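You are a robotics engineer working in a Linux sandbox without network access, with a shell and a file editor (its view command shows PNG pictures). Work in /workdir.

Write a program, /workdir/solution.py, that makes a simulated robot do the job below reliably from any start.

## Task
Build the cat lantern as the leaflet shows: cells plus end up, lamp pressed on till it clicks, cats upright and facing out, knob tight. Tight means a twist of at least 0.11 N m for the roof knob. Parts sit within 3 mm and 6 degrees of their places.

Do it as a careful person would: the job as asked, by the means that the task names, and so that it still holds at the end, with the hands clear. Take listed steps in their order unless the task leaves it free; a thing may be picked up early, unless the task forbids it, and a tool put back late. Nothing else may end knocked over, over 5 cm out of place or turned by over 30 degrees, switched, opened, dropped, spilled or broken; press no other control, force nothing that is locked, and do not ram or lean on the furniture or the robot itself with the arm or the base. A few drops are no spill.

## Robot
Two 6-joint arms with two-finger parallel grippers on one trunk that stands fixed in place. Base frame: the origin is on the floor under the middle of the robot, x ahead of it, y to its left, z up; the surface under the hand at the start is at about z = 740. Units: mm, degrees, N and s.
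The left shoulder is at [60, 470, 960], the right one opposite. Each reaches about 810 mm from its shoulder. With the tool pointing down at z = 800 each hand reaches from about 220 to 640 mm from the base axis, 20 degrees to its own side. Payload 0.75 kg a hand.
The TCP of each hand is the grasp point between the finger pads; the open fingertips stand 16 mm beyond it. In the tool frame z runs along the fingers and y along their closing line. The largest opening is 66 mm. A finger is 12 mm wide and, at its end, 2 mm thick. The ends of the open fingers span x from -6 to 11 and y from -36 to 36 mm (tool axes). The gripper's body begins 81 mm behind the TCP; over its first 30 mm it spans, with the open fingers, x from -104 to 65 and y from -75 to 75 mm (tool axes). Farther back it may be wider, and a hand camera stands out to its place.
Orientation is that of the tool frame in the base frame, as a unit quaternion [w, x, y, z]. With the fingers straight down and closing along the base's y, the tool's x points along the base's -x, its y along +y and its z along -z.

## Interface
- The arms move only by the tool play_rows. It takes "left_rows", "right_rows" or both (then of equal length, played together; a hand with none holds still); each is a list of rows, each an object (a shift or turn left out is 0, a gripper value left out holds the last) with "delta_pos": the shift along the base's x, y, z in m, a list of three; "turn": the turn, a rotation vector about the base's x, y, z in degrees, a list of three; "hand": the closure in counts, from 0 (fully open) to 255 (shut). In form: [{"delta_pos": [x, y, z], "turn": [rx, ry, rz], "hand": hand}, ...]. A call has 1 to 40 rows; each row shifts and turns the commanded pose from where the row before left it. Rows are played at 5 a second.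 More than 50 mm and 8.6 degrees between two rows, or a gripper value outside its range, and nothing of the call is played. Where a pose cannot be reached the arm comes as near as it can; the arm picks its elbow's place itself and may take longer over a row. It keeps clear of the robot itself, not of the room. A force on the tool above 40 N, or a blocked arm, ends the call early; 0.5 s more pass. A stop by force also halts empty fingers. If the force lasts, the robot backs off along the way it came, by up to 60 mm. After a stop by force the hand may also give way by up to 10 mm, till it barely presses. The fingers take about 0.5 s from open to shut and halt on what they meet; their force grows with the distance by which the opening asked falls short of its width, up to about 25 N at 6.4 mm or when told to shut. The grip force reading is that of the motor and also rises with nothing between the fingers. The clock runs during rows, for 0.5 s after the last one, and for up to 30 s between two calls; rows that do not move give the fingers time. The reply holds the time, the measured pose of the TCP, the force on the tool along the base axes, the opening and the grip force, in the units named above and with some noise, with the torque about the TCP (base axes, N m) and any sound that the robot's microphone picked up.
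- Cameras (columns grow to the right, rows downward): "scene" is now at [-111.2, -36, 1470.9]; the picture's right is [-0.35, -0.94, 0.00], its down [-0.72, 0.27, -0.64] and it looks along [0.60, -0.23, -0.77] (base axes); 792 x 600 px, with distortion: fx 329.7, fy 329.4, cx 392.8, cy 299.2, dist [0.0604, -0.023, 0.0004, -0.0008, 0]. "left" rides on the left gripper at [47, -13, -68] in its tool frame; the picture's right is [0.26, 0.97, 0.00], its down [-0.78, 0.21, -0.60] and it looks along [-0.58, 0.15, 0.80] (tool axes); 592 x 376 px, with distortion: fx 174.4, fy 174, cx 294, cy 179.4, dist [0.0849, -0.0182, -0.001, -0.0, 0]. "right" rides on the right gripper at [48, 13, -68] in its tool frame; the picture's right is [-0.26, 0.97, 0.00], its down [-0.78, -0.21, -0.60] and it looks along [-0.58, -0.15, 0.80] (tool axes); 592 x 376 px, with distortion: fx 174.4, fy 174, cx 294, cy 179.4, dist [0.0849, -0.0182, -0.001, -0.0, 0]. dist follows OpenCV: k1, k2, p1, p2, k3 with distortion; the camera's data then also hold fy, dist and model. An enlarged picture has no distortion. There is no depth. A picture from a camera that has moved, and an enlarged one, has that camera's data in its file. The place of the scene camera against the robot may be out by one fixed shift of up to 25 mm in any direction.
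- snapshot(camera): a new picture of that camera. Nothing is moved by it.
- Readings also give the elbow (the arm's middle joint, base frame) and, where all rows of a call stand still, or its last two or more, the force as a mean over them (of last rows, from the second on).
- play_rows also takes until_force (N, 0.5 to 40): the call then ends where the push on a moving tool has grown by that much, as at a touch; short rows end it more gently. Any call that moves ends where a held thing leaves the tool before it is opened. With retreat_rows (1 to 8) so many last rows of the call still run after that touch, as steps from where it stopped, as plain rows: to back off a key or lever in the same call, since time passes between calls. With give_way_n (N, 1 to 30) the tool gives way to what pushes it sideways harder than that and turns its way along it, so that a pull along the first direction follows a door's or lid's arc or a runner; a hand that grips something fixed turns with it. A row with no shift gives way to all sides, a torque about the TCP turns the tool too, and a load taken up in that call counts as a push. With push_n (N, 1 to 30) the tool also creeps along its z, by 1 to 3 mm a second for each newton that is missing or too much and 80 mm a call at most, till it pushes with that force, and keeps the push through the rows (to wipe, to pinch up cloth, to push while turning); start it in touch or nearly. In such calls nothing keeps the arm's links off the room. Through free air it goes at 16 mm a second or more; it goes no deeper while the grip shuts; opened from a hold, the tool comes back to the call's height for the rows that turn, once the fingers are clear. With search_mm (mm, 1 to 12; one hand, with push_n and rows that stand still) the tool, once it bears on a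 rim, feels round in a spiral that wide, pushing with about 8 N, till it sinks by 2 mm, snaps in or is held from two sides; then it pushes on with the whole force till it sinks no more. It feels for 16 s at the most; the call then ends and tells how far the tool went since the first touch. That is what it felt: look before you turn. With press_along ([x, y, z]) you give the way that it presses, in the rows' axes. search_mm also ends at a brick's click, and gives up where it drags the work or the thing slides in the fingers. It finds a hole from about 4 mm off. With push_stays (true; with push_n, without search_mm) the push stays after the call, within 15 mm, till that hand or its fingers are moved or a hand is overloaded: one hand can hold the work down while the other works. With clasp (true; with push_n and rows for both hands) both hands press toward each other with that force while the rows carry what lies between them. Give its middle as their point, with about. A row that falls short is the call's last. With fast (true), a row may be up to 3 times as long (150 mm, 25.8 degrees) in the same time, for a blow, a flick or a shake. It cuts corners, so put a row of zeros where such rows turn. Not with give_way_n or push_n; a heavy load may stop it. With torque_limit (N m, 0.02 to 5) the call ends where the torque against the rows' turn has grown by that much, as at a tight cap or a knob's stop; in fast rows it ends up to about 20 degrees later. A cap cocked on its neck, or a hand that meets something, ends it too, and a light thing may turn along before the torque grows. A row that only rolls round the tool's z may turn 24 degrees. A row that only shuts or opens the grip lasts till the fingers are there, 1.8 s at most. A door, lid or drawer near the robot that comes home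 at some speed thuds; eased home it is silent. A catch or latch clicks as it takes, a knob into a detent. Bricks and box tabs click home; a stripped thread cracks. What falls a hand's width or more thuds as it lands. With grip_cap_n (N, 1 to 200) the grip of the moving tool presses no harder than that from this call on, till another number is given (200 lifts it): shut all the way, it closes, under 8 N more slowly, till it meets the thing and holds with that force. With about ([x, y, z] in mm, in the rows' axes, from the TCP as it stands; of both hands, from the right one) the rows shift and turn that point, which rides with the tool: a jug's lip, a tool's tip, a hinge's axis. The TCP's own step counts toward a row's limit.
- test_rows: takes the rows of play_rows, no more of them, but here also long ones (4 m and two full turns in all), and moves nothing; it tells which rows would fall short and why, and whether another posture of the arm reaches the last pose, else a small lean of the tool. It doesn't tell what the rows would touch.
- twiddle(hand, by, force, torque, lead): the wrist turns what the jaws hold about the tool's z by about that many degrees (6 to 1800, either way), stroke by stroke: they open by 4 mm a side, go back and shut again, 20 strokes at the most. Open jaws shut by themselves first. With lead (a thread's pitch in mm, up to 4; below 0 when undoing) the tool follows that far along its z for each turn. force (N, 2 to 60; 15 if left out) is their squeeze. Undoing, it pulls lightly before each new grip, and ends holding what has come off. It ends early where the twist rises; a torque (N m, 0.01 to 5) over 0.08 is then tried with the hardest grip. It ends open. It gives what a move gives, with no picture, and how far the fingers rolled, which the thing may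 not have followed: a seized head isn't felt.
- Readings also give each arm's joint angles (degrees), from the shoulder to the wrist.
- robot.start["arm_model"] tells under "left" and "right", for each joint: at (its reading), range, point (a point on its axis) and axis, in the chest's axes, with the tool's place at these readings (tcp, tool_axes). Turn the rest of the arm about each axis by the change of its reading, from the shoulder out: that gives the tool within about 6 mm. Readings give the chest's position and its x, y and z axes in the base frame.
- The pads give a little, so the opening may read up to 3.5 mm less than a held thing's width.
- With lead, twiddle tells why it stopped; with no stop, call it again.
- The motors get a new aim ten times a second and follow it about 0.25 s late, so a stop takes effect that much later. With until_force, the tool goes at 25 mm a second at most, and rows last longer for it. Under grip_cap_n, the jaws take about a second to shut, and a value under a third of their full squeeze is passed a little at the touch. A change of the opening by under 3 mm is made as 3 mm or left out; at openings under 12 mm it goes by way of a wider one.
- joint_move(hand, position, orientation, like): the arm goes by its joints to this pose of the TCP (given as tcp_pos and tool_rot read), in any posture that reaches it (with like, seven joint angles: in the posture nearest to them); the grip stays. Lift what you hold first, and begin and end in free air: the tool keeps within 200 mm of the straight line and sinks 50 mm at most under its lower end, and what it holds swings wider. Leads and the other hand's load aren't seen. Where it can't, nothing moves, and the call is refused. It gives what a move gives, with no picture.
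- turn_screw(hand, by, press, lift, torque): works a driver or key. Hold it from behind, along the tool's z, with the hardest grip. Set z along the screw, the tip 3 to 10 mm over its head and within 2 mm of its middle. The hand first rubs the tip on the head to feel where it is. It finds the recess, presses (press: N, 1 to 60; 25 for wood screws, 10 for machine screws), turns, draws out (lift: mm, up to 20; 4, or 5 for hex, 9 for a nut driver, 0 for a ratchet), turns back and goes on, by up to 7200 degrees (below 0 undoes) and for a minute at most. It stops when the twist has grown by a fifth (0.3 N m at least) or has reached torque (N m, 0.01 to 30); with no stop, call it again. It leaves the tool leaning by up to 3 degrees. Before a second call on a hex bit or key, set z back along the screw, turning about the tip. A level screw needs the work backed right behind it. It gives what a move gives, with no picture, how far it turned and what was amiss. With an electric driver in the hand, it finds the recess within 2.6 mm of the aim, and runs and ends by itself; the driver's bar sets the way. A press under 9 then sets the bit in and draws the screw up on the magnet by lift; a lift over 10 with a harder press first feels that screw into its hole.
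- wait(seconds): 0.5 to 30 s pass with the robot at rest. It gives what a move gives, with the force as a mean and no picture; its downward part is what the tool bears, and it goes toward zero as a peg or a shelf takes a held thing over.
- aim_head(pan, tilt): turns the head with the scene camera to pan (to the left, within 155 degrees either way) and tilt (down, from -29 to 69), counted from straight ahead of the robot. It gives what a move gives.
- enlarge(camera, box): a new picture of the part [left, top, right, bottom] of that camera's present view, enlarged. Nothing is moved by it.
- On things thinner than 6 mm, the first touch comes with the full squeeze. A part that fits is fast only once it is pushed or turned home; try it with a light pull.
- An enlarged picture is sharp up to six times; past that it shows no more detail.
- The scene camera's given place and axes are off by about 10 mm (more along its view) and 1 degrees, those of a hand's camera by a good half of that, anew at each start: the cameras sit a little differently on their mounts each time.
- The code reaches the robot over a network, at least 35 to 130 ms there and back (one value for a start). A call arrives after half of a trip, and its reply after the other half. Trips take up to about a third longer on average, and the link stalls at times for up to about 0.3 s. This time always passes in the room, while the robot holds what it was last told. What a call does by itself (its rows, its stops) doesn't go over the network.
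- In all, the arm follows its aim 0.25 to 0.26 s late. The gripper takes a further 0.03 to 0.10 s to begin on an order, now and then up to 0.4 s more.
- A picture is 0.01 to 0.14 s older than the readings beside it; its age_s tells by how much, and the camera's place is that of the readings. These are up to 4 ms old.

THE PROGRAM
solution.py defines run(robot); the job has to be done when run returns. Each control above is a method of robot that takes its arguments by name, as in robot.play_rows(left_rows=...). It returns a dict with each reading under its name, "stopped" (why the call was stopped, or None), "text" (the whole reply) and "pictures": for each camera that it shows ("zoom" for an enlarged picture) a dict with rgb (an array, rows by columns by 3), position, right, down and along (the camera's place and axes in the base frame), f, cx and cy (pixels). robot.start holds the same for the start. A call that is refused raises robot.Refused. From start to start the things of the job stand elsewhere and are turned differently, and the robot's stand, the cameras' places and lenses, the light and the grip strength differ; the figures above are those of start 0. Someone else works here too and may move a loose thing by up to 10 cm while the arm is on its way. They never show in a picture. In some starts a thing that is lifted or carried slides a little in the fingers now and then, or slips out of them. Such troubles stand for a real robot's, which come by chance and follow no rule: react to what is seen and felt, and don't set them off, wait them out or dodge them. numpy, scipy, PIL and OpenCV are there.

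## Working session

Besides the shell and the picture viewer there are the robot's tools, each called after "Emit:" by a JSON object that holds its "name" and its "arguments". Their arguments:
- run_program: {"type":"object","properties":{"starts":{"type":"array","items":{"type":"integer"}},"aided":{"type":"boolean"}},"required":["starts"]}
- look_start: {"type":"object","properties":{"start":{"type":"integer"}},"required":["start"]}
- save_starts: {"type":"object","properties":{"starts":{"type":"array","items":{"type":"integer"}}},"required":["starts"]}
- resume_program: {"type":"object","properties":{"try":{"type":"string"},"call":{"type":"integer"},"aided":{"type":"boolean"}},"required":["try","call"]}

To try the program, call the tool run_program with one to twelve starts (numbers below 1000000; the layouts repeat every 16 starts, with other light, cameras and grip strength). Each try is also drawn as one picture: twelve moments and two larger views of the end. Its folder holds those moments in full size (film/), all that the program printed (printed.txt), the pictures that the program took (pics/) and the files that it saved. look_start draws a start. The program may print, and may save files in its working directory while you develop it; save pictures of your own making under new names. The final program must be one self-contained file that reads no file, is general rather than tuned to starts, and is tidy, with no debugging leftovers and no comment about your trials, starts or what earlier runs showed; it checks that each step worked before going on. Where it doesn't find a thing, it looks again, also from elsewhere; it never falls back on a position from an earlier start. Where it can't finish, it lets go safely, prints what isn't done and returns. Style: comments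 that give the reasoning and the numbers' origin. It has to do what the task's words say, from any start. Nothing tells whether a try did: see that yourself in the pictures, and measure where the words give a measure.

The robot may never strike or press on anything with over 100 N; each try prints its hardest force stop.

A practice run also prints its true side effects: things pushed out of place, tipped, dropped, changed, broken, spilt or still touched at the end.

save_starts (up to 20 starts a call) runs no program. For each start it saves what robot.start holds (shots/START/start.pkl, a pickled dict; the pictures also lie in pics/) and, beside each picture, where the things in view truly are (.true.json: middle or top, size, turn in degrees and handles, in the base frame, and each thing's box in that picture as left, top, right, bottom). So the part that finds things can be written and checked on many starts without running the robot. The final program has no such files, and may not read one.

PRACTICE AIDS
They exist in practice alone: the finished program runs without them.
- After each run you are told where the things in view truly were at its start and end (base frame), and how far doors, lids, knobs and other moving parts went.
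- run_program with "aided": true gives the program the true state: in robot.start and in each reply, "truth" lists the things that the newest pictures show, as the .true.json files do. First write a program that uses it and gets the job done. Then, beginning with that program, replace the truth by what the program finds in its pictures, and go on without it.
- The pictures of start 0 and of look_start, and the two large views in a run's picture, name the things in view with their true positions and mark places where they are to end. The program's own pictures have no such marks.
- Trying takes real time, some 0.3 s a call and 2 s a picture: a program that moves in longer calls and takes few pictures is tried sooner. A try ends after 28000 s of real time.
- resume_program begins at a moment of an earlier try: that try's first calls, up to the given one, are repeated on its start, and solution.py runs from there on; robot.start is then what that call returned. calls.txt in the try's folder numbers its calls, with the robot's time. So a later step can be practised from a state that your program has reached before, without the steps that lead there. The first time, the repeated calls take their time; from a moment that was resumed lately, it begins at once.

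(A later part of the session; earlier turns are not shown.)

```bash
cd /workdir && cat src/45_hand.py src/40_arm.py src/52_parts.py
```

```text
# ---------------------------------------------------------------- an arm

SAG = np.array([0, 0.13, 0.17, 0.8, 0.8, 0.8])       # degrees that a joint gives per N m
PLAY = np.array([0.12, 0.14, 0.1, 0.18, 0.2, 0.17])  # degrees that friction leaves it behind its command,
DRAG = np.array([0, 0.09, 0.08, 0.1, 0.1, 0.1])      # and how many more per N m
WOBBLE = spread(0.6, 0.18)                           # how far any move strays from its aim, by chance
WIDEST = 66.0
# What is unknown of an arm at first: the zeros of its joints, its shoulder's place against the
# board (as far as the scene camera is off) and its camera's place on the hand.
DOUBT = np.array([0.6, 0.6, 0.6, 2.5, 2.5, 2.5, 15, 15, 5, 0.3, 0.3, 1.5, 5, 5, 5, 0.6, 0.6, 0.6])
SCATTER = spread(0.4, 0.15)                          # what a calibrated arm is still off by


def quaternion_pose(position, q):
    return pose(position, Rotation.from_quat(np.roll(q, -1)).as_matrix())


def camera_pose(picture):
    axes = np.array([picture['right'], picture['down'], picture['along']]).T
    return pose(picture['position'], Rotation.from_matrix(axes).as_matrix())


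class Arm:
    """An arm, its calibration against the board, and moves that allow for its soft joints."""

    def __init__(self, robot, side):
        self.robot, self.side = robot, side
        self.sign = 1 if side == 'left' else -1
        self.shoulder = at(60, 470 * self.sign, 960)
        self.stand = self.shoulder
        self.errors, self.doubt, self.sightings = np.zeros(18), np.diag(DOUBT ** 2), []
        self.local = np.eye(4)
        self.cap, self.sounds, self.goal, self.shunned = 200, [], None, []
        self.tool = Frame(np.eye(4))
        self.lens = inv(self.reading(robot.start)) @ camera_pose(robot.start['pictures'][side])
        self.camera = Frame(self.lens, parent=self.tool)
        self.fingers = [Frame(np.eye(4), parent=self.tool, shape=shape) for shape in FINGERS]
        self.forearm = Frame(np.eye(4), shape=LOWER_ARM)
        self.body = [*self.fingers, Frame(np.eye(4), parent=self.tool, shape=PALMS[side]), self.forearm]
        self.read(robot.start)
        # For each joint an offset and factors on its sag and its play; then how far off self.sent may be.
        self.habits = np.repeat([0.0, 1, 1], 6)
        self.habit_doubt = np.diag(np.repeat([0.04, 0.15, 0.2, 0], 6) ** 2)
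        self.lose_track()

    def reading(self, reply):
        return quaternion_pose(reply[self.side + '_tcp_pos'], reply[self.side + '_tool_rot'])

    def read(self, reply):
        """Takes the readings.  Joint angles and tool pose are both rounded, so they are averaged."""
        q = np.delete(reply[self.side + '_joint angles'], 2) * np.array([-self.sign, 1, 1] * 2)
        q[5] *= -self.sign
        T, told = chain(q)[0], inv(self.shoulder) @ self.reading(reply)
        J = leverage(q, T[:3, 3])
        miss = np.r_[told[:3, 3] - T[:3, 3], turn_of(told @ inv(T))]
        self.q = q + np.linalg.solve(J.T @ J + 2 * np.eye(6), J.T @ miss)
        self.width = reply[self.side + '_gripper_width']
        self.twist = -np.dot(reply[self.side + '_torque'], self.reading(reply)[:3, 2])
        self.sounds += [reply['heard']] if reply.get('heard') else []
        #dbg self.force = np.array(reply[self.side + '_ft_force'])
        self.update()

    def update(self):
        self.tool.T = self.tool_at(self.q)
        self.camera.T = nudged(self.lens, self.errors[12:])
        for finger, way in zip(self.fingers, (1, -1)):
            finger.T = at(y=way * self.width / 2)
        self.forearm.T = self.tool.T @ self.wrist(self.q)

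    def wrist(self, q):
        """The forearm's end in the tool's frame."""
        q = q + self.errors[:6]
        return pose(-HAND * Z, about(2, -q[..., 5]) @ about(1, -q[..., 4]))

    def base(self):
        return self.local @ nudged(self.stand, self.errors[6:12])

    def tool_at(self, q):
        """Where the tool truly is, in the board's frame, at these joint readings."""
        return self.base() @ chain(q + self.errors[:6])[0]

    def joints(self, T):
        return joints_for(inv(self.base()) @ T) - self.errors[:6]

    def camera_at(self, q):
        """The camera's pose at these readings, and how it changes with each of the errors."""
        T = chain(q + self.errors[:6])[0] @ nudged(self.lens, self.errors[12:])
        J = np.kron(np.eye(2), T[:3, :3].T) @ leverage(q + self.errors[:6], T[:3, 3])
        return nudged(self.stand, self.errors[6:12]) @ T, np.c_[J, transfer(T), np.eye(6)]

    def tool_doubt(self):
        J = transfer(inv(self.camera.T)) @ self.camera_at(self.q)[1]
        return J @ self.doubt @ J.T + SCATTER

    def calibrate(self):
        """Adds the tool's pose as just measured, and finds the errors that explain all such poses."""
        J = transfer(self.camera.T)
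        self.sightings.append((self.q, self.camera.place(), np.linalg.inv(J @ (self.tool.cov + SCATTER) @ J.T)))
        for _ in range(3):
            information, pull = np.diag(DOUBT ** -2), -self.errors / DOUBT ** 2
            for q, seen, weight in self.sightings:
                T, J = self.camera_at(q)
                miss = change_of(T, seen)
                weight = weight / (1 + miss @ weight @ miss / 12)
                information, pull = information + J.T @ weight @ J, pull + J.T @ weight @ miss
            self.doubt = np.linalg.inv(information)
            self.errors = self.errors + self.doubt @ pull
        self.local = np.eye(4)
        self.update()

    def shift(self, motion):
        """Carries all that is known of the arm's place along with a motion against the board."""
        self.stand, self.local = motion @ self.stand, np.eye(4)
        self.sightings = [(q, motion @ seen, weight) for q, seen, weight in self.sightings]
        self.update()

    def anchor(self, seen):
        """Makes the readings agree, in postures near this one, with the camera's pose as seen."""
        self.update()
        self.local = nudged(np.eye(4), change_of(np.eye(4), seen @ inv(self.camera.place()) @ self.local))
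        self.update()

    def lag(self, q, way, push=0 * Z):
        """The matrix that gives, from the habits, how far each joint stays behind its command.

        way is the sign of each joint's motion, and push the force (N) that the tool is to exert.
        """
        load = weight_on_joints(q) + leverage(q, chain(q)[0][:3, 3])[:3].T @ push / -(1000 * RAD)
        return np.hstack([np.eye(6), np.diag(-SAG * load), np.diag(way * (PLAY + DRAG * np.abs(load)))])

    def command_for(self, q, push=0):
        """The commanded pose that keeps the arm at rest at these readings, pushing down by so many newtons."""
        return chain(q + self.lag(q, 0, -Z * push) @ self.habits)[0]

    def lose_track(self):
        """Guesses the commanded pose anew, after the robot has changed it by itself."""
        self.sent = self.command_for(self.q)
        self.habit_doubt[18:], self.habit_doubt[:, 18:] = 0, 0
        self.habit_doubt[18:, 18:] = spread(8, 0.5)

    def learn(self, command, way):
        """A Kalman filter's step: the joints that were sliding at a move's end show their lag."""
        sliding = np.abs(way) > 0.9
        J = leverage(self.q, chain(self.q)[0][:3, 3])
        back = np.linalg.solve(J.T @ J + 0.01 * np.eye(6), J.T)
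        H = np.hstack([self.lag(self.q, way), back])[sliding]
        miss = (command - self.q)[sliding] - H[:, :18] @ self.habits
        noise = (back @ WOBBLE @ back.T + 0.07 ** 2 * np.eye(6))[np.ix_(sliding, sliding)]
        self.habit_doubt[:6, :6] += 0.01 ** 2 * np.eye(6)
        surprise = miss @ np.linalg.solve(H @ self.habit_doubt @ H.T + noise, miss)
        #dbg if surprise>15: dbg('   surprise',self.side,surprise,miss,sliding*1)
        if surprise > 40:
            self.habit_doubt[18:, 18:] += spread(3, 0.3)
        gain = self.habit_doubt @ H.T @ np.linalg.inv(H @ self.habit_doubt @ H.T + noise)
        step = gain @ miss
        self.habits += step[:18]
        self.sent = pose(self.sent[:3, 3] - step[18:21], turn(-step[21:]) @ self.sent[:3, :3])
        self.habit_doubt -= gain @ H @ self.habit_doubt

    def follow(self, path, free=True, push=0, **stops):
        """Moves through these joint readings, a row for each, and returns the last reply.

        Each joint is commanded ahead by its lag, and by its share of a downward push (N): a
        command that merely lay deeper would shove sideways too, as the joints are not equally
        stiff.  The last row takes push and play back, or the joints would creep on.  Only free
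        moves are learned from.
        """
        path = np.array([self.q, *path])
        last, commands = len(path) - 1, []
        forces = np.minimum(np.arange(last + 1) / min(last, 3), 1)[:, None] * -Z * push
        aims = np.array([q + (self.lag(q, 0, f) - self.lag(q, 0)) @ self.habits for q, f in zip(path, forces)])
        for k in range(1, last + 1):
            way = np.clip((aims[min(k + 1, last)] - aims[max(k - 3, 0)]) / 0.05, -1, 1)
            commands.append(path[k] + self.lag(path[k], way, forces[k]) @ self.habits)
        reply = self.send([chain(q)[0] for q in commands + commands[-1:] * 2] + [self.command_for(path[-1])], **stops)
        if free and not reply['stopped']:
            self.learn(commands[-1], way * ((self.q - path[max(last - 3, 0)]) * way > 0.05))
        return reply

    def send(self, poses, **stops):
        """Plays rows that take the commanded pose through these poses of the shoulder's frame."""
        rows = []
        for T in poses:
            shift, swing = T[:3, 3] - self.sent[:3, 3], turn_of(T @ inv(self.sent))
            count = int(max(norm(shift) / 49, norm(swing) / 8.5)) + 1
            rows += [{'delta_pos': (shift / count / 1000).tolist(), 'turn': (swing / count).tolist()}] * count
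            self.sent = T
        for start in range(0, len(rows), 40):
            reply = self.robot.play_rows(**{self.side + '_rows': rows[start:start + 40]}, **stops)
            self.read(reply)
            # A row that falls short ends the call too, but only the text says so.
            reply['stopped'] = reply['stopped'] or 'out of reach' in reply['text']
            if reply['stopped']:
                self.lose_track()
                break
        return reply

    def swing(self, stops, pace=1):
        """Goes by the joints through these joint readings; at pace 1 nearly as fast as rows may.

        The arm cuts corners and swings past its goal, so the rows grow shorter toward both ends.
        """
        fine = np.concatenate([[self.q], *(np.linspace(a, b, 9)[1:] for a, b in zip([self.q, *stops], stops))])
        poses = [chain(q)[0] for q in fine]
        steps = np.array([change_of(a, b) for a, b in zip(poses, poses[1:])])
        length = np.cumsum([0, *np.maximum(norm(steps[:, :3], axis=1) / 42, norm(steps[:, 3:], axis=1) / 8) + 1e-6])
        marks = [0]
        for end in length[8::8]:
            while marks[-1] < end:
                gone, left = marks[-1], length[-1] - marks[-1]
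                marks.append(min(end, gone + pace * min(1, 0.2 + 0.45 * gone, 0.08 + 0.4 * left)))
        return self.follow(np.transpose([np.interp(marks[1:], length, joint) for joint in fine.T]))

    def slide(self, T, pace=15, free=True, push=0):
        """Goes straight to a tool pose, by pace mm a row."""
        change = change_of(self.tool.T, T)
        count = int(max(norm(change[:3]) / pace, norm(change[3:]) / 4)) + 1
        shares = [*np.arange(1, count) / count, *[1 - 0.25 / count] * int(norm(change[:3]) > 6), 1]
        return self.follow([self.joints(nudged(self.tool.T, change * share)) for share in shares], free, push)

    def grip(self, width, most=200):
        """Sets the opening; 0 shuts the fingers, with their full force or with so many newtons at most."""
        counts = int(np.clip(round(255 * (1 - width / WIDEST)), 0, 255))
        cap, self.cap = {'grip_cap_n': most} if most != self.cap else {}, most
        self.read(self.robot.play_rows(**{self.side + '_rows': [{'hand': counts}]}, **cap))
# ---------------------------------------------------------------- kinematics
# Lengths as in robot.start["arm_model"].  Joints: waist, shoulder, elbow, forearm roll, wrist
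# pitch, wrist roll.  The limits keep some degrees from the joints' ends, from a straight elbow
# (11 degrees) and from a straight wrist, where the robot's own solver might change posture.

UPPER_ARM, FOREARM, HAND = np.array([59.55, 0, 300]), 300, 199.744
LOWEST = np.array([-120, -60, 20, -160, 10, -168])
HIGHEST = np.array([120, 66, 160, 160, 120, 168])


def about(axis, angle):
    """Rotation matrices about the coordinate axis 0, 1 or 2, for any number of angles."""
    c, s = np.cos(np.asarray(angle) * RAD), np.sin(np.asarray(angle) * RAD)
    R = np.zeros(c.shape + (3, 3))
    i, j = (axis + 1) % 3, (axis + 2) % 3
    R[..., axis, axis], R[..., i, i], R[..., j, j], R[..., i, j], R[..., j, i] = 1, c, c, -s, s
    return R


def chain(q):
    """The tool's pose in the shoulder's frame, and a point and the axis of each joint."""
    R = [about(2, q[0])]
    for axis, angle in zip((1, 1, 2, 1, 2), q[1:]):
        R.append(R[-1] @ about(axis, angle))
    elbow = R[1] @ UPPER_ARM
    wrist = elbow + R[2][:, 2] * FOREARM
    points = np.array([0 * Z, 0 * Z, elbow, wrist, wrist, wrist])
    axes = np.array([r[:, k] for r, k in zip(R, (2, 1, 1, 2, 1, 2))])
    return pose(wrist + R[5][:, 2] * HAND, R[5]), points, axes


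def leverage(q, point):
    """How a point on the tool shifts (mm) and turns (degrees) with a degree of each joint: 6 x 6."""
    _, points, axes = chain(q)
    return np.c_[np.cross(axes, point - points) * RAD, axes].T


def joints_for(T):
    """The joints, elbow up, that give these tool poses; a straight elbow where out of reach."""
    wrist = T[..., :3, 3] - T[..., :3, 2] * HAND
    upper, crank = norm(UPPER_ARM), np.arctan2(UPPER_ARM[0], UPPER_ARM[2])
    bend = np.arccos(np.clip(((wrist ** 2).sum(-1) - upper ** 2 - FOREARM ** 2) / (2 * upper * FOREARM), -1, 1))
    lean = (np.arctan2(norm(wrist[..., :2], axis=-1), wrist[..., 2])
            - np.arctan2(FOREARM * np.sin(bend), upper + FOREARM * np.cos(bend)))
    waist = np.arctan2(wrist[..., 1], wrist[..., 0])
    M = np.swapaxes(about(2, waist / RAD) @ about(1, (lean + bend) / RAD), -1, -2) @ T[..., :3, :3]
    return np.stack([waist, lean - crank, bend + crank, np.arctan2(M[..., 1, 2], M[..., 0, 2]),
                     np.arccos(np.clip(M[..., 2, 2], -1, 1)), np.arctan2(M[..., 2, 1], -M[..., 2, 0])], -1) / RAD


def room_in_joints(q):
    return np.minimum(q - LOWEST, HIGHEST - q).min(-1)


def weight_on_joints(q):
    """The torques (N m) of the arm's own weight, from the masses of a ViperX 300's links."""
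    T, points, axes = chain(q)
    elbow, wrist = points[2:4]
    masses = ((1, 0.79, 0.68 * elbow), (2, 0.32, elbow + 0.35 * (wrist - elbow)),
              (3, 0.41, elbow + 0.84 * (wrist - elbow)), (4, 0.115, wrist + 45 * T[:3, 2]),
              (5, 0.6, wrist + 120 * T[:3, 2] - 12 * T[:3, 0]))
    return sum(kg * 0.00981 * (np.cross(Z, middle - points) * axes).sum(1) * (np.arange(6) <= link)
               for link, kg, middle in masses)
# ---------------------------------------------------------------- the kinds of parts

ALL_ROUND = [*range(-165, 181, 15), -7, 7]
FROM_ABOVE = [*range(-30, 31, 15), -7, 7]
KNOB_RIM = Z * 17
UP = np.zeros(3)         # the tilt of a part that stands upright
LAST_RESORT = 10         # the cost of a grip that serves only to get a part off the ground


def pinches(point, width, tilts, yaws=(0,), cost=0):
    """Grips at a point of a part: the tool's pose in the part's frame, the width and a cost.

    The fingers close along the part's y, turned by a yaw; at tilt 0 they come from above.
    """
    turns = np.array([about(2, yaw) @ about(1, 180 - tilt) for yaw in yaws for tilt in tilts])
    return [(G, width, cost) for G in pose(point - turns @ PINCH, turns)]


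def by_the_edges(side, lean):
    """The grip on a panel that lies flat, with the fingers' ends halfway down its edges."""
    beyond = 5 * np.cos(lean * RAD) + 5.1 * abs(np.sin(lean * RAD))
    return pinches(PANEL.middle - X * side * beyond, 46.4, [90 * side + lean], cost=LAST_RESORT + abs(lean) / 10)


class Kind:
    """A shape, how often it repeats in a turn about its z, and the ways to lie and to be held.

    From the height entry over its seat it may first touch the lantern; below caught it is surely
    guided, by parts of the kind bearer or else by the base.  Let go, it stays proud mm over its
    seat; it may be let go at any of the heights in drops over that.
    """

    def __init__(self, name, shape, folds, rests, grips, entry, caught, bearer=None, proud=0, drops=(0,)):
        self.name, self.shape, self.folds = name, shape, folds
        self.entry, self.caught, self.bearer, self.proud, self.drops = entry, caught, bearer, proud, drops
        self.points = sprinkled(shape, 3)
        self.turns = pose(R=about(2, np.arange(folds) * 360 / folds))
        self.rests = [about(2, yaw) @ turn(tilt) for tilt, yaws in rests for yaw in yaws]
        self.stands = rests[0][0] is UP
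        self.grips, self.widths, self.costs = (np.array(column) for column in zip(*grips))


class Part(Frame):
    """A part; home is its pose in its holder, if it comes in one.

    It is astray once it has left the place where it was laid out, till it has a seat.  A panel that
    has fallen is unread till its cat has been seen, since its outline tells neither face nor end.
    """

    def __init__(self, kind, T, at_home=False):
        super().__init__(T, shape=kind.shape)
        self.kind, self.points, self.home = kind, kind.points, T if at_home else None
        self.seat, self.width, self.astray, self.unread = None, None, False, False

    def middle(self):
        return carry(self.place(), self.shape.middle)


CELLS = Kind('cell', CELL, 24, [(UP, [0]), (Y * 90, range(0, 360, 15))],
             [g for z in (41, 25, 10) for g in pinches(Z * z, 14, ALL_ROUND)]
             + pinches(Z * 45, 14, range(-15, 16, 5), cost=1), 18, 14.2)
LAMPS = Kind('lamp', LAMP, 24, [(UP, [0]), (Y * 148, range(0, 360, 30))],
             [g for tilt in FROM_ABOVE for g in pinches(Z * (15 + abs(tilt) / 16), 20, [tilt])]
             + pinches(Z * 6.3, 46, ALL_ROUND, cost=2), 7, 3.4, proud=1.3)
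DIFFUSERS = Kind('diffuser', DIFFUSER, 24, [(UP, [0]), (Y * 180, [0]), (Y * 90, range(0, 360, 20))],
                 pinches(Z * 9, 27, ALL_ROUND), 11.3, 6.5, LAMPS)
POSTS = Kind('post', POST, 3, [(Y * 90, range(0, 360, 12)), (UP, [0])],
             [g for z in (74, 50, 26) for g in pinches(Z * z, 17, ALL_ROUND, range(0, 120, 15))], 12, 7.9)
PANELS = Kind('panel', PANEL, 1, [(Y * 90, range(0, 180, 12))],
              [g for y, z in ((0, 61), (-12, 62), (12, 62), (-14, 44), (14, 44), (-14, 26), (14, 26))
               for g in pinches(Y * y + Z * z, 3, ALL_ROUND + [-52, -37, -22, 22, 37, 52], (90, -90), abs(y) / 30)]
              + [g for side in (1, -1) for lean in FROM_ABOVE for g in by_the_edges(side, lean)],
              79.1, 69, POSTS, drops=(0, 8, 16))
FRAMES = Kind('top frame', FRAME, 6, [(UP, range(0, 60, 5))],
              pinches(X * CORNER * np.cos(30 * RAD) + Z * 5.5, 10, FROM_ABOVE, (90, -90)), 7, 2.5, POSTS)
ROOFS = Kind('roof', ROOF, 6, [(UP, range(0, 60, 5))], pinches(Z * 41.5, 27.7, FROM_ABOVE, [30]), 6.5, 2.8, FRAMES)
KNOBS = Kind('knob', KNOB, 24, [(UP, [0]), (Y * 180, [0]), (Y * 90, range(0, 360, 20)), (Y * 68, range(0, 360, 20))],
             pinches(KNOB_RIM, 26.6, ALL_ROUND), 9.3, 9, ROOFS, proud=7.5)

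# The leaflet's steps: the parts' poses in the finished lantern.  A panel's cat is on its -x face.
STEPS = [(CELLS, [at(yaw=120 * k) @ at(CUP, 0, 8.5) for k in range(3)]),
         (LAMPS, [at(z=59.6)]),
         (DIFFUSERS, [at(z=67.9)]),
         (POSTS, [at(yaw=30 + 60 * k) @ at(CORNER, 0, 8.6) for k in range(6)]),
         (PANELS, [at(yaw=60 * k) @ at(CORNER * np.cos(30 * RAD), 0, 20.4, 180) for k in range(6)]),
         (FRAMES, [at(z=92.5)]),
         (ROOFS, [at(z=93.7)]),
         (KNOBS, [at(z=141.3)])]


# The turns that leave a panel's outline as it is.
FLIPS = [pose(PANEL.middle, turn(axis * 180)) @ pose(-PANEL.middle) for axis in (0 * X, X, Y, Z)]


def kit_in_holders():
    """The parts that come in holders of their own.  The panels lean back in their racks' play."""
    return [Part(FRAMES, at(*FRAME_REST), True), *(Part(POSTS, at(*p, 1, -90), True) for p in POST_HOLDERS),
            *(Part(PANELS, pose((*p, 0.3), turn(Y * 2.3)), True) for p in PANEL_RACKS)]
```

```bash
cd /workdir && cat src/65_planning.py src/20_shapes.py; cat dev/t1.py; cat dev/p3.py
```

```text
# ---------------------------------------------------------------- choosing grips
# The kit lies mostly on the left and the lantern on the right, and with the tool upright
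# neither arm reaches both.  So every grip is rated for each arm where a part lies and where it
# belongs.  If no one grip serves for both, the part is set down on the way and taken anew, or
# passed from hand to hand.

GAP = 12             # the open fingers are this much wider than the part
BACK = 40            # the fingers come and go by this much along their length
PASSING = 6          # what passing a part costs, against about 1 for leaning the tool by 30 degrees
RELAY = 3.5          # what setting it down and taking it anew costs
LEAD = 1.25          # the pitch of the knob's thread, as on any M8 stud


def opened(width):
    """Openings under 12 mm are reached by way of wider ones, so they are not asked for."""
    return np.clip(width + GAP, 15, WIDEST)


def strain(arm, q):
    """What a posture costs: joints near their ends, a twisted wrist, and having failed in it before.

    As the elbow straightens from about 58 degrees, the soft joints hold the tool ever less well.
    """
    slack = room_in_joints(q)
    cost = (np.maximum(10 - slack, 0) ** 2 / 40 + np.maximum(58 - q[..., 2], 0) ** 2 / 70
            + (np.abs(q[..., 3]) + np.abs(q[..., 5])) / 300
            + sum(4 * (np.abs(q - failed).max(-1) < 15) for failed in arm.shunned))
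    return np.where(slack > 0, cost, np.inf)


def effort(arm, room, poses, widths, moves):
    """What it costs to work at each of these tool poses; infinite where the arm cannot.

    moves lists the way there and back as (rise, mm back along the tool, whether the hand is open).
    """
    shape, poses = poses.shape[:-2], poses.reshape(-1, 4, 4)
    widths = np.broadcast_to(widths, shape).ravel()
    legs = [shifted(poses @ at(z=-back), Z * rise) for rise, back, _ in moves]
    q = np.array([arm.joints(leg) for leg in legs])
    cost = strain(arm, q).max(0) + (angle_between(poses[:, :3, 2], -Z) / 30) ** 2
    # Near a straight wrist a short move would whirl the forearm round.
    cost[np.ptp(q, axis=0).max(1) > 40] = np.inf
    good = np.isfinite(cost)
    for margins, fine in (((1, 2, 5), np.inf), ((2, 4, 8), 8), ((3, 6, 12), 1.5), ((5, 9, 16), 0.7)):
        for leg, joints, (_, _, is_open) in zip(legs, q, moves):
            for width in np.unique(widths):
                mine = good & (widths == width)
                good[mine] = room.takes_hand(leg[mine], arm.side, opened(width) if is_open else width, margins)
            good[good] = room.clear(leg[good] @ arm.wrist(joints[good]), FOREARM_POINTS, 16)
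        cost[~good] += fine
    return cost.reshape(shape)


def headroom(kind, T, room):
    """How far a part must rise from a pose to be 8 mm clear of everything."""
    points = carry(T, kind.points)
    return max(20, (room.height(points, 8) - points[:, 2]).max() + 8)


def pick_efforts(arm, room, part):
    """The cost of taking a part, for each of its grips and each turn that maps it on itself."""
    kind = part.kind
    rise = headroom(kind, part.T, room)
    moves = [(0, 0, True), (0, BACK / 2, True), (0, BACK, True), (rise / 2, 0, False), (rise, 0, False)]
    poses = part.T @ kind.turns @ kind.grips[:, None]
    return effort(arm, room, poses, kind.widths[:, None], moves) + kind.costs[:, None]


def letting_down(rise, drop):
    """The moves that bring a part down from the height rise, let it go at the height drop and back away."""
    return [(rise, 0, False), ((rise + drop) / 2, 0, False), *((drop, back, True) for back in (0, BACK / 2, BACK))]


def place_efforts(arm, room, kind, seat, grips, widths):
    """The cost of seating a part, for each of these grips, each turn and each height of letting go."""
    rise = max(headroom(kind, seat, room), kind.entry + 8)
    poses = seat @ kind.turns @ grips[:, None]
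    return np.stack([effort(arm, room, poses, np.reshape(widths, (-1, 1)), letting_down(rise, kind.proud + drop))
                     + drop / 10 for drop in kind.drops], -1)


def parking(bench, kind):
    """Two free spots on the board where a part can stand, as near to both shoulders as may be."""
    x, y = np.array([BOARD_X, BOARD_Y]) - 6 - kind.shape.high[:2].max()
    spots = np.array([at(a, b) for a in np.arange(-x, x, 15) for b in np.arange(-y, y, 15)])
    spots = spots[bench.room().clear(spots, kind.points * [1, 1, 0] + Z * 11, 20)]
    found = []
    for spot in sorted(spots, key=lambda T: max(norm((T - arm.stand)[:2, 3]) for arm in bench.arms)):
        if len(found) < 2 and all(norm(spot - other) > 60 for other in found):
            found.append(spot)
    return found


def best_of(costs):
    """The least cost in a table, and where it stands."""
    return (costs.min(), np.unravel_index(costs.argmin(), costs.shape)) if costs.size else (np.inf, None)


def hands_apart(other, T, side, width):
    """The least distance from a hand to the points of another.  The palm's points lie far apart, so it needs more."""
    tips, roots, palm = hand_points(side, width)
    gaps = other.query(carry(T, np.concatenate([tips, roots, palm])), distance_upper_bound=22)[0]
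    return (np.minimum(gaps, 22) - np.repeat([0, 4, 12], [len(tips), len(roots), len(palm)])).min()


class Ways:
    """What it costs to bring a part to one seat from any grip, with up to two passes."""

    def __init__(self, bench, kind, seat, room, spots=()):
        self.bench, self.kind, self.seat, self.known = bench, kind, seat, {}
        direct = {arm: place_efforts(arm, room, kind, seat, kind.grips, kind.widths).min((1, 2)) + kind.costs
                  for arm in bench.arms}
        self.spots, self.room = spots, room if spots else None
        self.onward = [RELAY + min((pick_efforts(arm, room, Part(kind, spot)).min(1) + direct[arm]).min()
                                   for arm in direct) for spot in spots]
        for arm in direct:
            relayed = self.relay(arm, kind.grips, kind.widths).min((0, 2), initial=np.inf)
            direct[arm] = np.minimum(direct[arm], relayed + kind.costs)
        # A first guess at the passes: two hands need about a right angle between them.
        axes = (kind.turns @ kind.grips[:, None])[..., :3, 2]
        apart = np.einsum('ik,jtk->ijt', axes[:, 0], axes).min(2)
        passing = np.where((apart < 0.6) & (kind.costs < LAST_RESORT), PASSING + 1.5 * (1 + apart) ** 2, np.inf)
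        self.hoped = [direct]
        for _ in range(2):
            self.hoped.append({arm: np.minimum(direct[arm], (passing + self.hoped[-1][bench.other(arm)]).min(1))
                               for arm in direct})

    def relay(self, arm, grips, widths):
        """The cost of going on by way of each spot, for each of these grips and each turn."""
        costs = [effort(arm, self.room, spot @ self.kind.turns @ grips[:, None], np.reshape(widths, (-1, 1)),
                        letting_down(25, 0)) + onward for spot, onward in zip(self.spots, self.onward)]
        return np.reshape(costs, (-1, len(grips), self.kind.folds))

    def cost(self, arm, g, passes=2):
        """The cost from holding a part by its grip number g."""
        if (arm, g, passes) not in self.known:
            cost = self.hoped[0][arm][g]
            if self.hoped[passes][arm][g] < cost:
                cost = min(cost, self.meeting(arm, self.kind.grips[g], self.kind.widths[g], passes - 1)[0])
            self.known[arm, g, passes] = cost
        return self.known[arm, g, passes]

    def meeting(self, giver, grip, width, more=1):
        """The best pass, with so many more to follow at most: cost, giver's tool pose, taker's grip and width."""
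        bench, kind, taker = self.bench, self.kind, self.bench.other(giver)
        turns = kind.turns[::1 + kind.folds // 24]
        grips = (turns @ kind.grips[:, None]).reshape(-1, 4, 4)
        hoped = np.repeat(np.where(kind.costs < LAST_RESORT, self.hoped[more][taker], np.inf), len(turns))
        near = np.flatnonzero(np.isfinite(hoped) & (grips[:, :3, 2] @ grip[:3, 2] < 0.6))
        grips, hoped, numbers = grips[near], hoped[near], near // len(turns)
        # The hands meet midway between the shoulders, each from its own side, at any spin about that line.
        across = unit(grips[:, :3, 2] - grip[:3, 2]) * giver.sign
        side = unit(np.cross(across, grips[:, :3, 2] + grip[:3, 2] + 0.01 * grip[:3, 0]))
        middle = (grips[:, :3] @ [*PINCH, 1] + carry(grip, PINCH)) / 2
        spins = pose([-70, bench.deck.T[1, 3], 200], about(1, np.arange(0, 360, 20)))
        places = spins @ inv(pose(middle, np.stack([side, across, np.cross(side, across)], -1)))[:, None]
        tools = {giver: places @ grip, taker: places @ grips[:, None]}
        postures = sum(strain(arm, arm.joints(T)) + strain(arm, arm.joints(T @ at(z=-BACK))) / 2
                       + np.maximum(T[..., 2, 2], 0) * 4 for arm, T in tools.items())
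        costs = PASSING + postures.min(1, initial=np.inf) / 2
        hand = [cKDTree(carry(grip, np.concatenate(hand_points(giver.side, w)))) for w in (width, opened(width))]
        room, best = bench.room(), (np.inf,)
        for k in np.argsort(costs + hoped):
            if costs[k] + hoped[k] >= best[0]:
                break
            # First the taker's open hand comes, then the giver's opens and goes.
            gap, held, spin = 9, kind.widths[numbers[k]], postures[k].argmin()
            for given, G, w in ((0, grips[k], held), (0, grips[k], opened(held)), (1, grips[k], held),
                                (0, grips[k] @ at(z=-15), opened(held)),
                                (1, shifted(grips[k], 15 * grip[:3, 2]), held)):
                gap = min(gap, hands_apart(hand[given], G, taker.side, w)) if gap > 2 else gap
            cost = costs[k] + (9 - gap) ** 2 / 8
            if gap > 2 and cost + hoped[k] < best[0] and all(
                    room.takes_hand(T[k, spin, None], arm.side, WIDEST, (20, 20, 20))[0] for arm, T in tools.items()):
                cost += self.cost(taker, numbers[k], more)
                if cost < best[0]:
                    best = (cost, tools[giver][k, spin], grips[k], held)
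        return best


def in_order(bench, kind, seats):
    """The ways to some seats, in an order that leaves the hand room at all of them.

    It is found backward: the last seat is the one that is easiest with all the others filled.
    """
    seats, ordered = list(seats), []
    spare = [p for p in bench.parts if p.kind is kind and p.seat is None]
    while seats:
        ways = [Ways(bench, kind, seat, bench.room(spare * (not ordered), [
            Part(kind, other) for other in seats if other is not seat])) for seat in seats]
        last = np.argmin([min(costs.min() for costs in w.hoped[0].values()) for w in ways])
        ordered.insert(0, ways[last])
        del seats[last]
    return ordered


def choose(bench, ordered, parts):
    """Which of some parts to take for the first of these seats, the arm, the grip and its width; or nothing."""
    ways, kind = ordered[0], ordered[0].kind
    # A part that is hemmed in now may be free later, so the later seats count on room all round.
    room = bench.room(parts)
    later = np.array([[min(*((costs[arm].min(1) + w.hoped[2][arm]).min() for arm in costs), 50) for w in ordered]
                      for costs in ({arm: pick_efforts(arm, room, p) for arm in bench.arms} for p in parts)])[:, 1:]
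    options = []
    for k, part in enumerate(parts):
        rest, room = np.delete(later, k, 0), bench.room([part])
        rest = rest[linear_sum_assignment(rest)].sum()
        for arm in bench.arms:
            options += [(rest + costs.min(), part, arm, g, costs.argmin())
                        for g, costs in enumerate(pick_efforts(arm, room, part))]
    best = (np.inf,)
    for cost, part, arm, g, t in sorted(options, key=lambda o: o[0] + ways.hoped[2][o[2]][o[3]]):
        if cost + ways.hoped[2][arm][g] >= best[0] or len(ways.known) > 60 and np.isfinite(best[0]):
            break
        if cost + ways.cost(arm, g) < best[0]:
            best = (cost + ways.cost(arm, g), part, arm, kind.turns[t] @ kind.grips[g], kind.widths[g])
    return best[1:]


def screwed(T, axis, angles):
    """A pose, carried along the knob's thread by these angles.  Below 0 they screw the knob on."""
    return pose(axis + Z * angles[:, None] * LEAD / 360, about(2, angles)) @ pose(-axis) @ T


def stroke(arm, axis, T, way):
    """Joint readings that take the tool from a pose round the knob's axis, as far as the arm works well.

    A leaning tool swings the wrist out and in.  Near a straight elbow, friction would turn that
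    into a rise that lifts the loose roof; so the elbow then has to stay more bent.
    """
    q = arm.joints(screwed(T, axis, np.arange(0, 321, 8) * way))
    bent = q[1:, 2] > 42 + min(angle_between(T[:3, 2], -Z), 13)
    good = bent & (room_in_joints(q[1:]) > 5) & (np.abs(np.diff(q, axis=0)).max(1) < 20)
    return q[1:1 + np.argmin(np.r_[good, False])]


def best_stroke(bench, knob, way, short):
    """The arm and the grip that turn the knob farthest or, for a short turn, that stir shoulder and elbow least."""
    def merit(arm, grip):
        T = knob.T @ grip
        path = np.r_[[arm.joints(T)], stroke(arm, knob.T[:3, 3], T, way)]
        if len(path) < 5:
            return -np.inf
        gain = -2 * np.ptp(path[:3, 1:3], axis=0).max() if short else len(path)
        cost = angle_between(T[:3, 2], -Z) + strain(arm, path[0]) + strain(arm, arm.joints(T @ at(z=-BACK)))
        return gain - cost / 4

    grips = pinches(KNOB_RIM, 0, (0, -8, 8, -16, 16, -25, 25, -35, 35), range(0, 360, 5))
    best = max(((arm, grip) for arm in bench.arms for grip, _, _ in grips), key=lambda option: merit(*option))
    if np.isinf(merit(*best)):
        raise Trouble('no hand can turn the knob')
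    return best
# ---------------------------------------------------------------- the kit
# Sizes are measured in enlarged pictures of the parts, to about 0.1 mm.  The board's frame has
# its origin on the board under the middle of the lantern's base, x away from the robot, z up.

BROWN, GREY, BLACK, WOOD = (165, 100, 58), (70, 65, 65), (42, 29, 18), (227, 200, 148)
CREAM, ORANGE, STEEL, WHITE = (188, 159, 120), (235, 180, 85), (195, 190, 185), (215, 210, 202)
BLUE, GOLD, AMBER, YELLOW = (56, 57, 78), (190, 135, 45), (225, 190, 140), (228, 220, 148)
IVORY, COAL, AZURE = (240, 235, 226), (63, 57, 53), (75, 95, 175)

BOARD_X, BOARD_Y, TABLE_Z = 135, 369, -14    # half sizes; the table lies one board's thickness lower
CORNER = 54.0                                # from the lantern's middle to a post
SILL = 20.6                                  # height of the sockets and of the sills between them
CUP = 15.5                                   # from the middle to a cell's cup
POST_HOLDERS = [(-7.8 + 55 * i, 122 + 50 * j) for i in range(3) for j in range(2)]
PANEL_RACKS = [(-7.8 + 55 * i, 245 + 80 * j) for i in range(3) for j in range(2)]
CELL_RINGS = [(-88, 245 + 45 * i) for i in range(3)]
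FRAME_REST = (66, -170, 9)


def triangle(flat, apex):
    """A triangle with cut corners, one of them toward -x, by its sides' distances from the middle."""
    y = (apex - flat / 2) / np.sin(60 * RAD)
    return np.array([turn(Z * 120 * k) @ [flat, side * y, 0] for k in range(3) for side in (-1, 1)])[:, :2]


def rib(bevel):
    """The outline of one of a post's three ribs, which lies toward -x between two grooves."""
    radius, groove = 8.5 - bevel, 1.85 + bevel
    lip = np.arcsin(groove / radius) / RAD
    outer = [radius * heading(a) for a in np.linspace(120 + lip, 240 - lip, 5)]
    return np.array(outer + [turn(Z * 240) @ [3.3, -groove, 0], turn(Z * 120) @ [3.3, groove, 0]])[:, :2]


BASE = joined(
    lathe([(69, 0), (69, 7.1), (68, 8)], BROWN, 6, 30),
    block(6, 42, 8, SILL - 0.1, BROWN).moved(at(CORNER * np.cos(30 * RAD))).around(6),
    loft([(triangle(7.25, 9.25), 8), (triangle(7.25, 9.25), SILL), (triangle(4.95, 6.95), SILL),
          (triangle(4.05, 6.05), SILL - 1.2), (triangle(4.05, 6.05), 8.5)], BROWN).moved(at(CORNER)).around(6, 30),
    lathe([(9.47, 8), (9.47, 26.5), (8.4, 26.5), (7.45, 25.5), (7.45, 8.5)], BROWN).moved(at(CUP)).around(3),
    lathe([(4, 8), (4, 65.5), (3, 66.6)], STEEL, 16))
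BOARD = joined(
    block(2 * BOARD_X, 2 * BOARD_Y, TABLE_Z, 0, WOOD),
    block(8.8, 27.6, 0, 7.6, GREY).moved(at(63.4)).around(3),
    *(lathe([(10.4, 0), (10.4, 12.6), (8.3, 12.6), (8.3, 0.5)], GREY, 16).moved(at(*p)) for p in CELL_RINGS),
    *(lathe([(9.9, 0), (9.9, 12.5), (7.5, 12.5), (7.5, 0.5)], GREY, 16).moved(at(*p)) for p in POST_HOLDERS),
    *(loft([(rectangle(10.6, 54.7), 0), (rectangle(10.6, 54.7), 12), (rectangle(4, 47.7), 12),
            (rectangle(4, 47.7), 0.5)], GREY).moved(at(*p)) for p in PANEL_RACKS))
POST = joined(
    loft([(triangle(3, 5), 0), (triangle(3.9, 5.9), 0.9), (triangle(3.9, 5.9), 11.2)], COAL),
    loft([(rib(0), 11.2), (rib(0), 83), (rib(0.9), 84)], COAL).around(3),
    lathe([(3.8, 11.2), (3.8, 84)], COAL, 6, 30),
    lathe([(2.95, 84), (2.95, 89.3), (1.35, 90.9)], COAL, 12))
PANEL = block(3.05, 46.4, 0, 70.4, IVORY)
FRAME = joined(
    block(10, 38.5, 0.8, 7.7, ORANGE).moved(at(CORNER * np.cos(30 * RAD))).around(6),
    lathe([(3.4, 1.3), (4.7, 0), (9.05, 0), (9.05, 8), (4.7, 8), (3.4, 6.7), (3.4, 1.3)], ORANGE, 16)
    .moved(at(CORNER)).around(6, 30))
CELL = lathe([(6.4, 0), (7.07, 0.8), (7.07, 34.25), (7.07, 48.85), (6.55, 49.65), (2.75, 49.65), (2.75, 50.2)],
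             [BLUE] * 3 + [WHITE] * 3 + [STEEL] * 2)
LAMP = lathe([(4.2, 8), (4.2, 1.1), (5.3, 0), (23.05, 0), (23.05, 8), (9.95, 8), (9.95, 18), (5, 18.2), (5, 19.6)],
             [WHITE] * 8 + [YELLOW] * 2, 32)
DIFFUSER = lathe([(10.5, 13.6), (10.5, 1), (11.5, 0), (13.57, 0), (13.57, 12.6), (12.5, 15.45), (3, 17.3)], AMBER, 32)
KNOB = lathe([(4.3, 9), (4.3, 0), (8.65, 0), (8.95, 0.3), (8.95, 10), (13.3, 12.05), (13.3, 22.1), (8.2, 25.9),
              (3, 26.4)], GOLD)
ROOF = joined(
    loft([(slab(38.2, x, -15, 15), z) for x, z in ((40.2, 0), (41.4, 2), (41.4, 6.8))], BROWN).around(6),
    lathe([(68, 6.8), (68, 9.3), (16.05, 33.5), (16.05, 46.3), (15.1, 47.8)], BROWN, 6, 30),
    lathe([(3.9, 47.8), (3.9, 56.4), (3.3, 57)], STEEL, 12))
exec(open('all.py').read()); exec(open('state.py').read())
S=pickle.load(open('/workdir/runs/026_start168/states.pkl','rb')); L=pickle.load(open('/workdir/runs/026_start168/log.pkl','rb'))
s=S[523]
class R: start=fat(s['start'])
b=Bench(R); load_state(b,s); a=b.arms[1]
goal=np.array([-36.81,47.07,57.53,18.5,92.12,51.36]); room=b.room()
print(a.q,a.tool.T)
for f in np.linspace(0,.5,21):
    q=a.q+(goal-a.q)*f; T=a.tool_at(q); out=[]
    for P in hand_points(a.side,a.width):
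        p=carry(T,P); out.append([float((p[:,2]-room.height(p,m)).min()) for m in (0,4,8,12,18)])
    print('%.2f'%f,T[:3,3],'%.0f'%norm(T[:3,3]-a.tool.T[:3,3]),np.round(np.array(out),0).ravel())
# kinematic dry run of the whole Builder on the 16 layouts (perfect arm, perfect sight)
exec(open('all.py').read()); exec(open('p2.py').read().split('def sim')[0].replace('from all import *',''))
OUT=[]; V=os.environ.get('V')
def dbg(*a):
    s=' '.join(('%.1f'%x if isinstance(x,(float,np.floating)) else str(x)) for x in a)
    if V: print(s)
    if a[0] in('TROUBLE','GAVE UP') or 'NARROW' in s: OUT.append(CUR[0]+': '+s[:14]+s[-40:].split(']')[-1])
    if a[0]=='CHOSE': CUR[0]=a[1]
CUR=['']; ROWS=[0]
def mark(b): pass
def follow(s,path,free=True,push=0,**k):
    s.q=np.array(path[-1]); ROWS[0]+=len(path)+5.5; s.update(); s.force=0; s.sent=chain(s.q)[0]
    if room_in_joints(s.q)<-5: OUT.append('JOINT %s %s'%(CUR[0],s.q))
    if push>23: s.sounds.append('snap')
    s.twist=0
    return {'stopped':None}
def grip(s,width,most=200):
    s.width=width if width else s.last; s.update(); ROWS[0]+=6
def send(s,poses,**k): s.twist=1; ROWS[0]+=4
Arm.follow,Arm.grip,Arm.send=follow,grip,send
_take=Builder.take
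def take(s,arm,part,g,w,most=200): arm.last=w; return _take(s,arm,part,g,w,most)
Builder.take=take
_ho=Builder.hand_over
def ho(s,*a): N['pass']+=1; return _ho(s,*a)
Builder.hand_over=ho
_cs=Builder.check_seated
_tk=Builder.turn_knob
def tk(s,arm,axis,way):
    n=len(stroke(arm,axis,arm.tool.T,way)); N.setdefault('strokes',[]).append((n*8,round(angle_between(arm.tool.T[:3,2],-Z)))); _tk(s,arm,axis,way); return len(N['strokes'])>2
Builder.turn_knob=tk
_wk=Builder.wring_knob
def wk(s,arm,axis):
    N['wring']=(round(angle_between(arm.tool.T[:3,2],-Z)),np.round(arm.q),np.round(arm.joints(screwed(arm.tool.T,axis,np.array([-12])))[0]-arm.q,1)); return _wk(s,arm,axis)
Builder.wring_knob=wk
def me(s,arm,part,guesses,*a): part.T=guesses[0][0]; return True
Bench.measure=me; Bench.follow_board=lambda s:None; Builder.survey=lambda s:None
SKIP=[K[k] for k in os.environ.get('SKIP','').split(',') if k]
for n in map(int,sys.argv[1:]):
    t=time.time(); OUT.clear(); N={'pass':0}; ROWS[0]=0
    B=Builder(Fake(n)); B.bench=bench(n)
    for a in B.bench.arms: a.force=0
    try: B.build(); B.withdraw()
    except Trouble as e: OUT.append('GAVE UP %s'%e)
    print(n,'%.0fs'%(time.time()-t),N,'sim %.0f'%(ROWS[0]/5),OUT,flush=True)
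```

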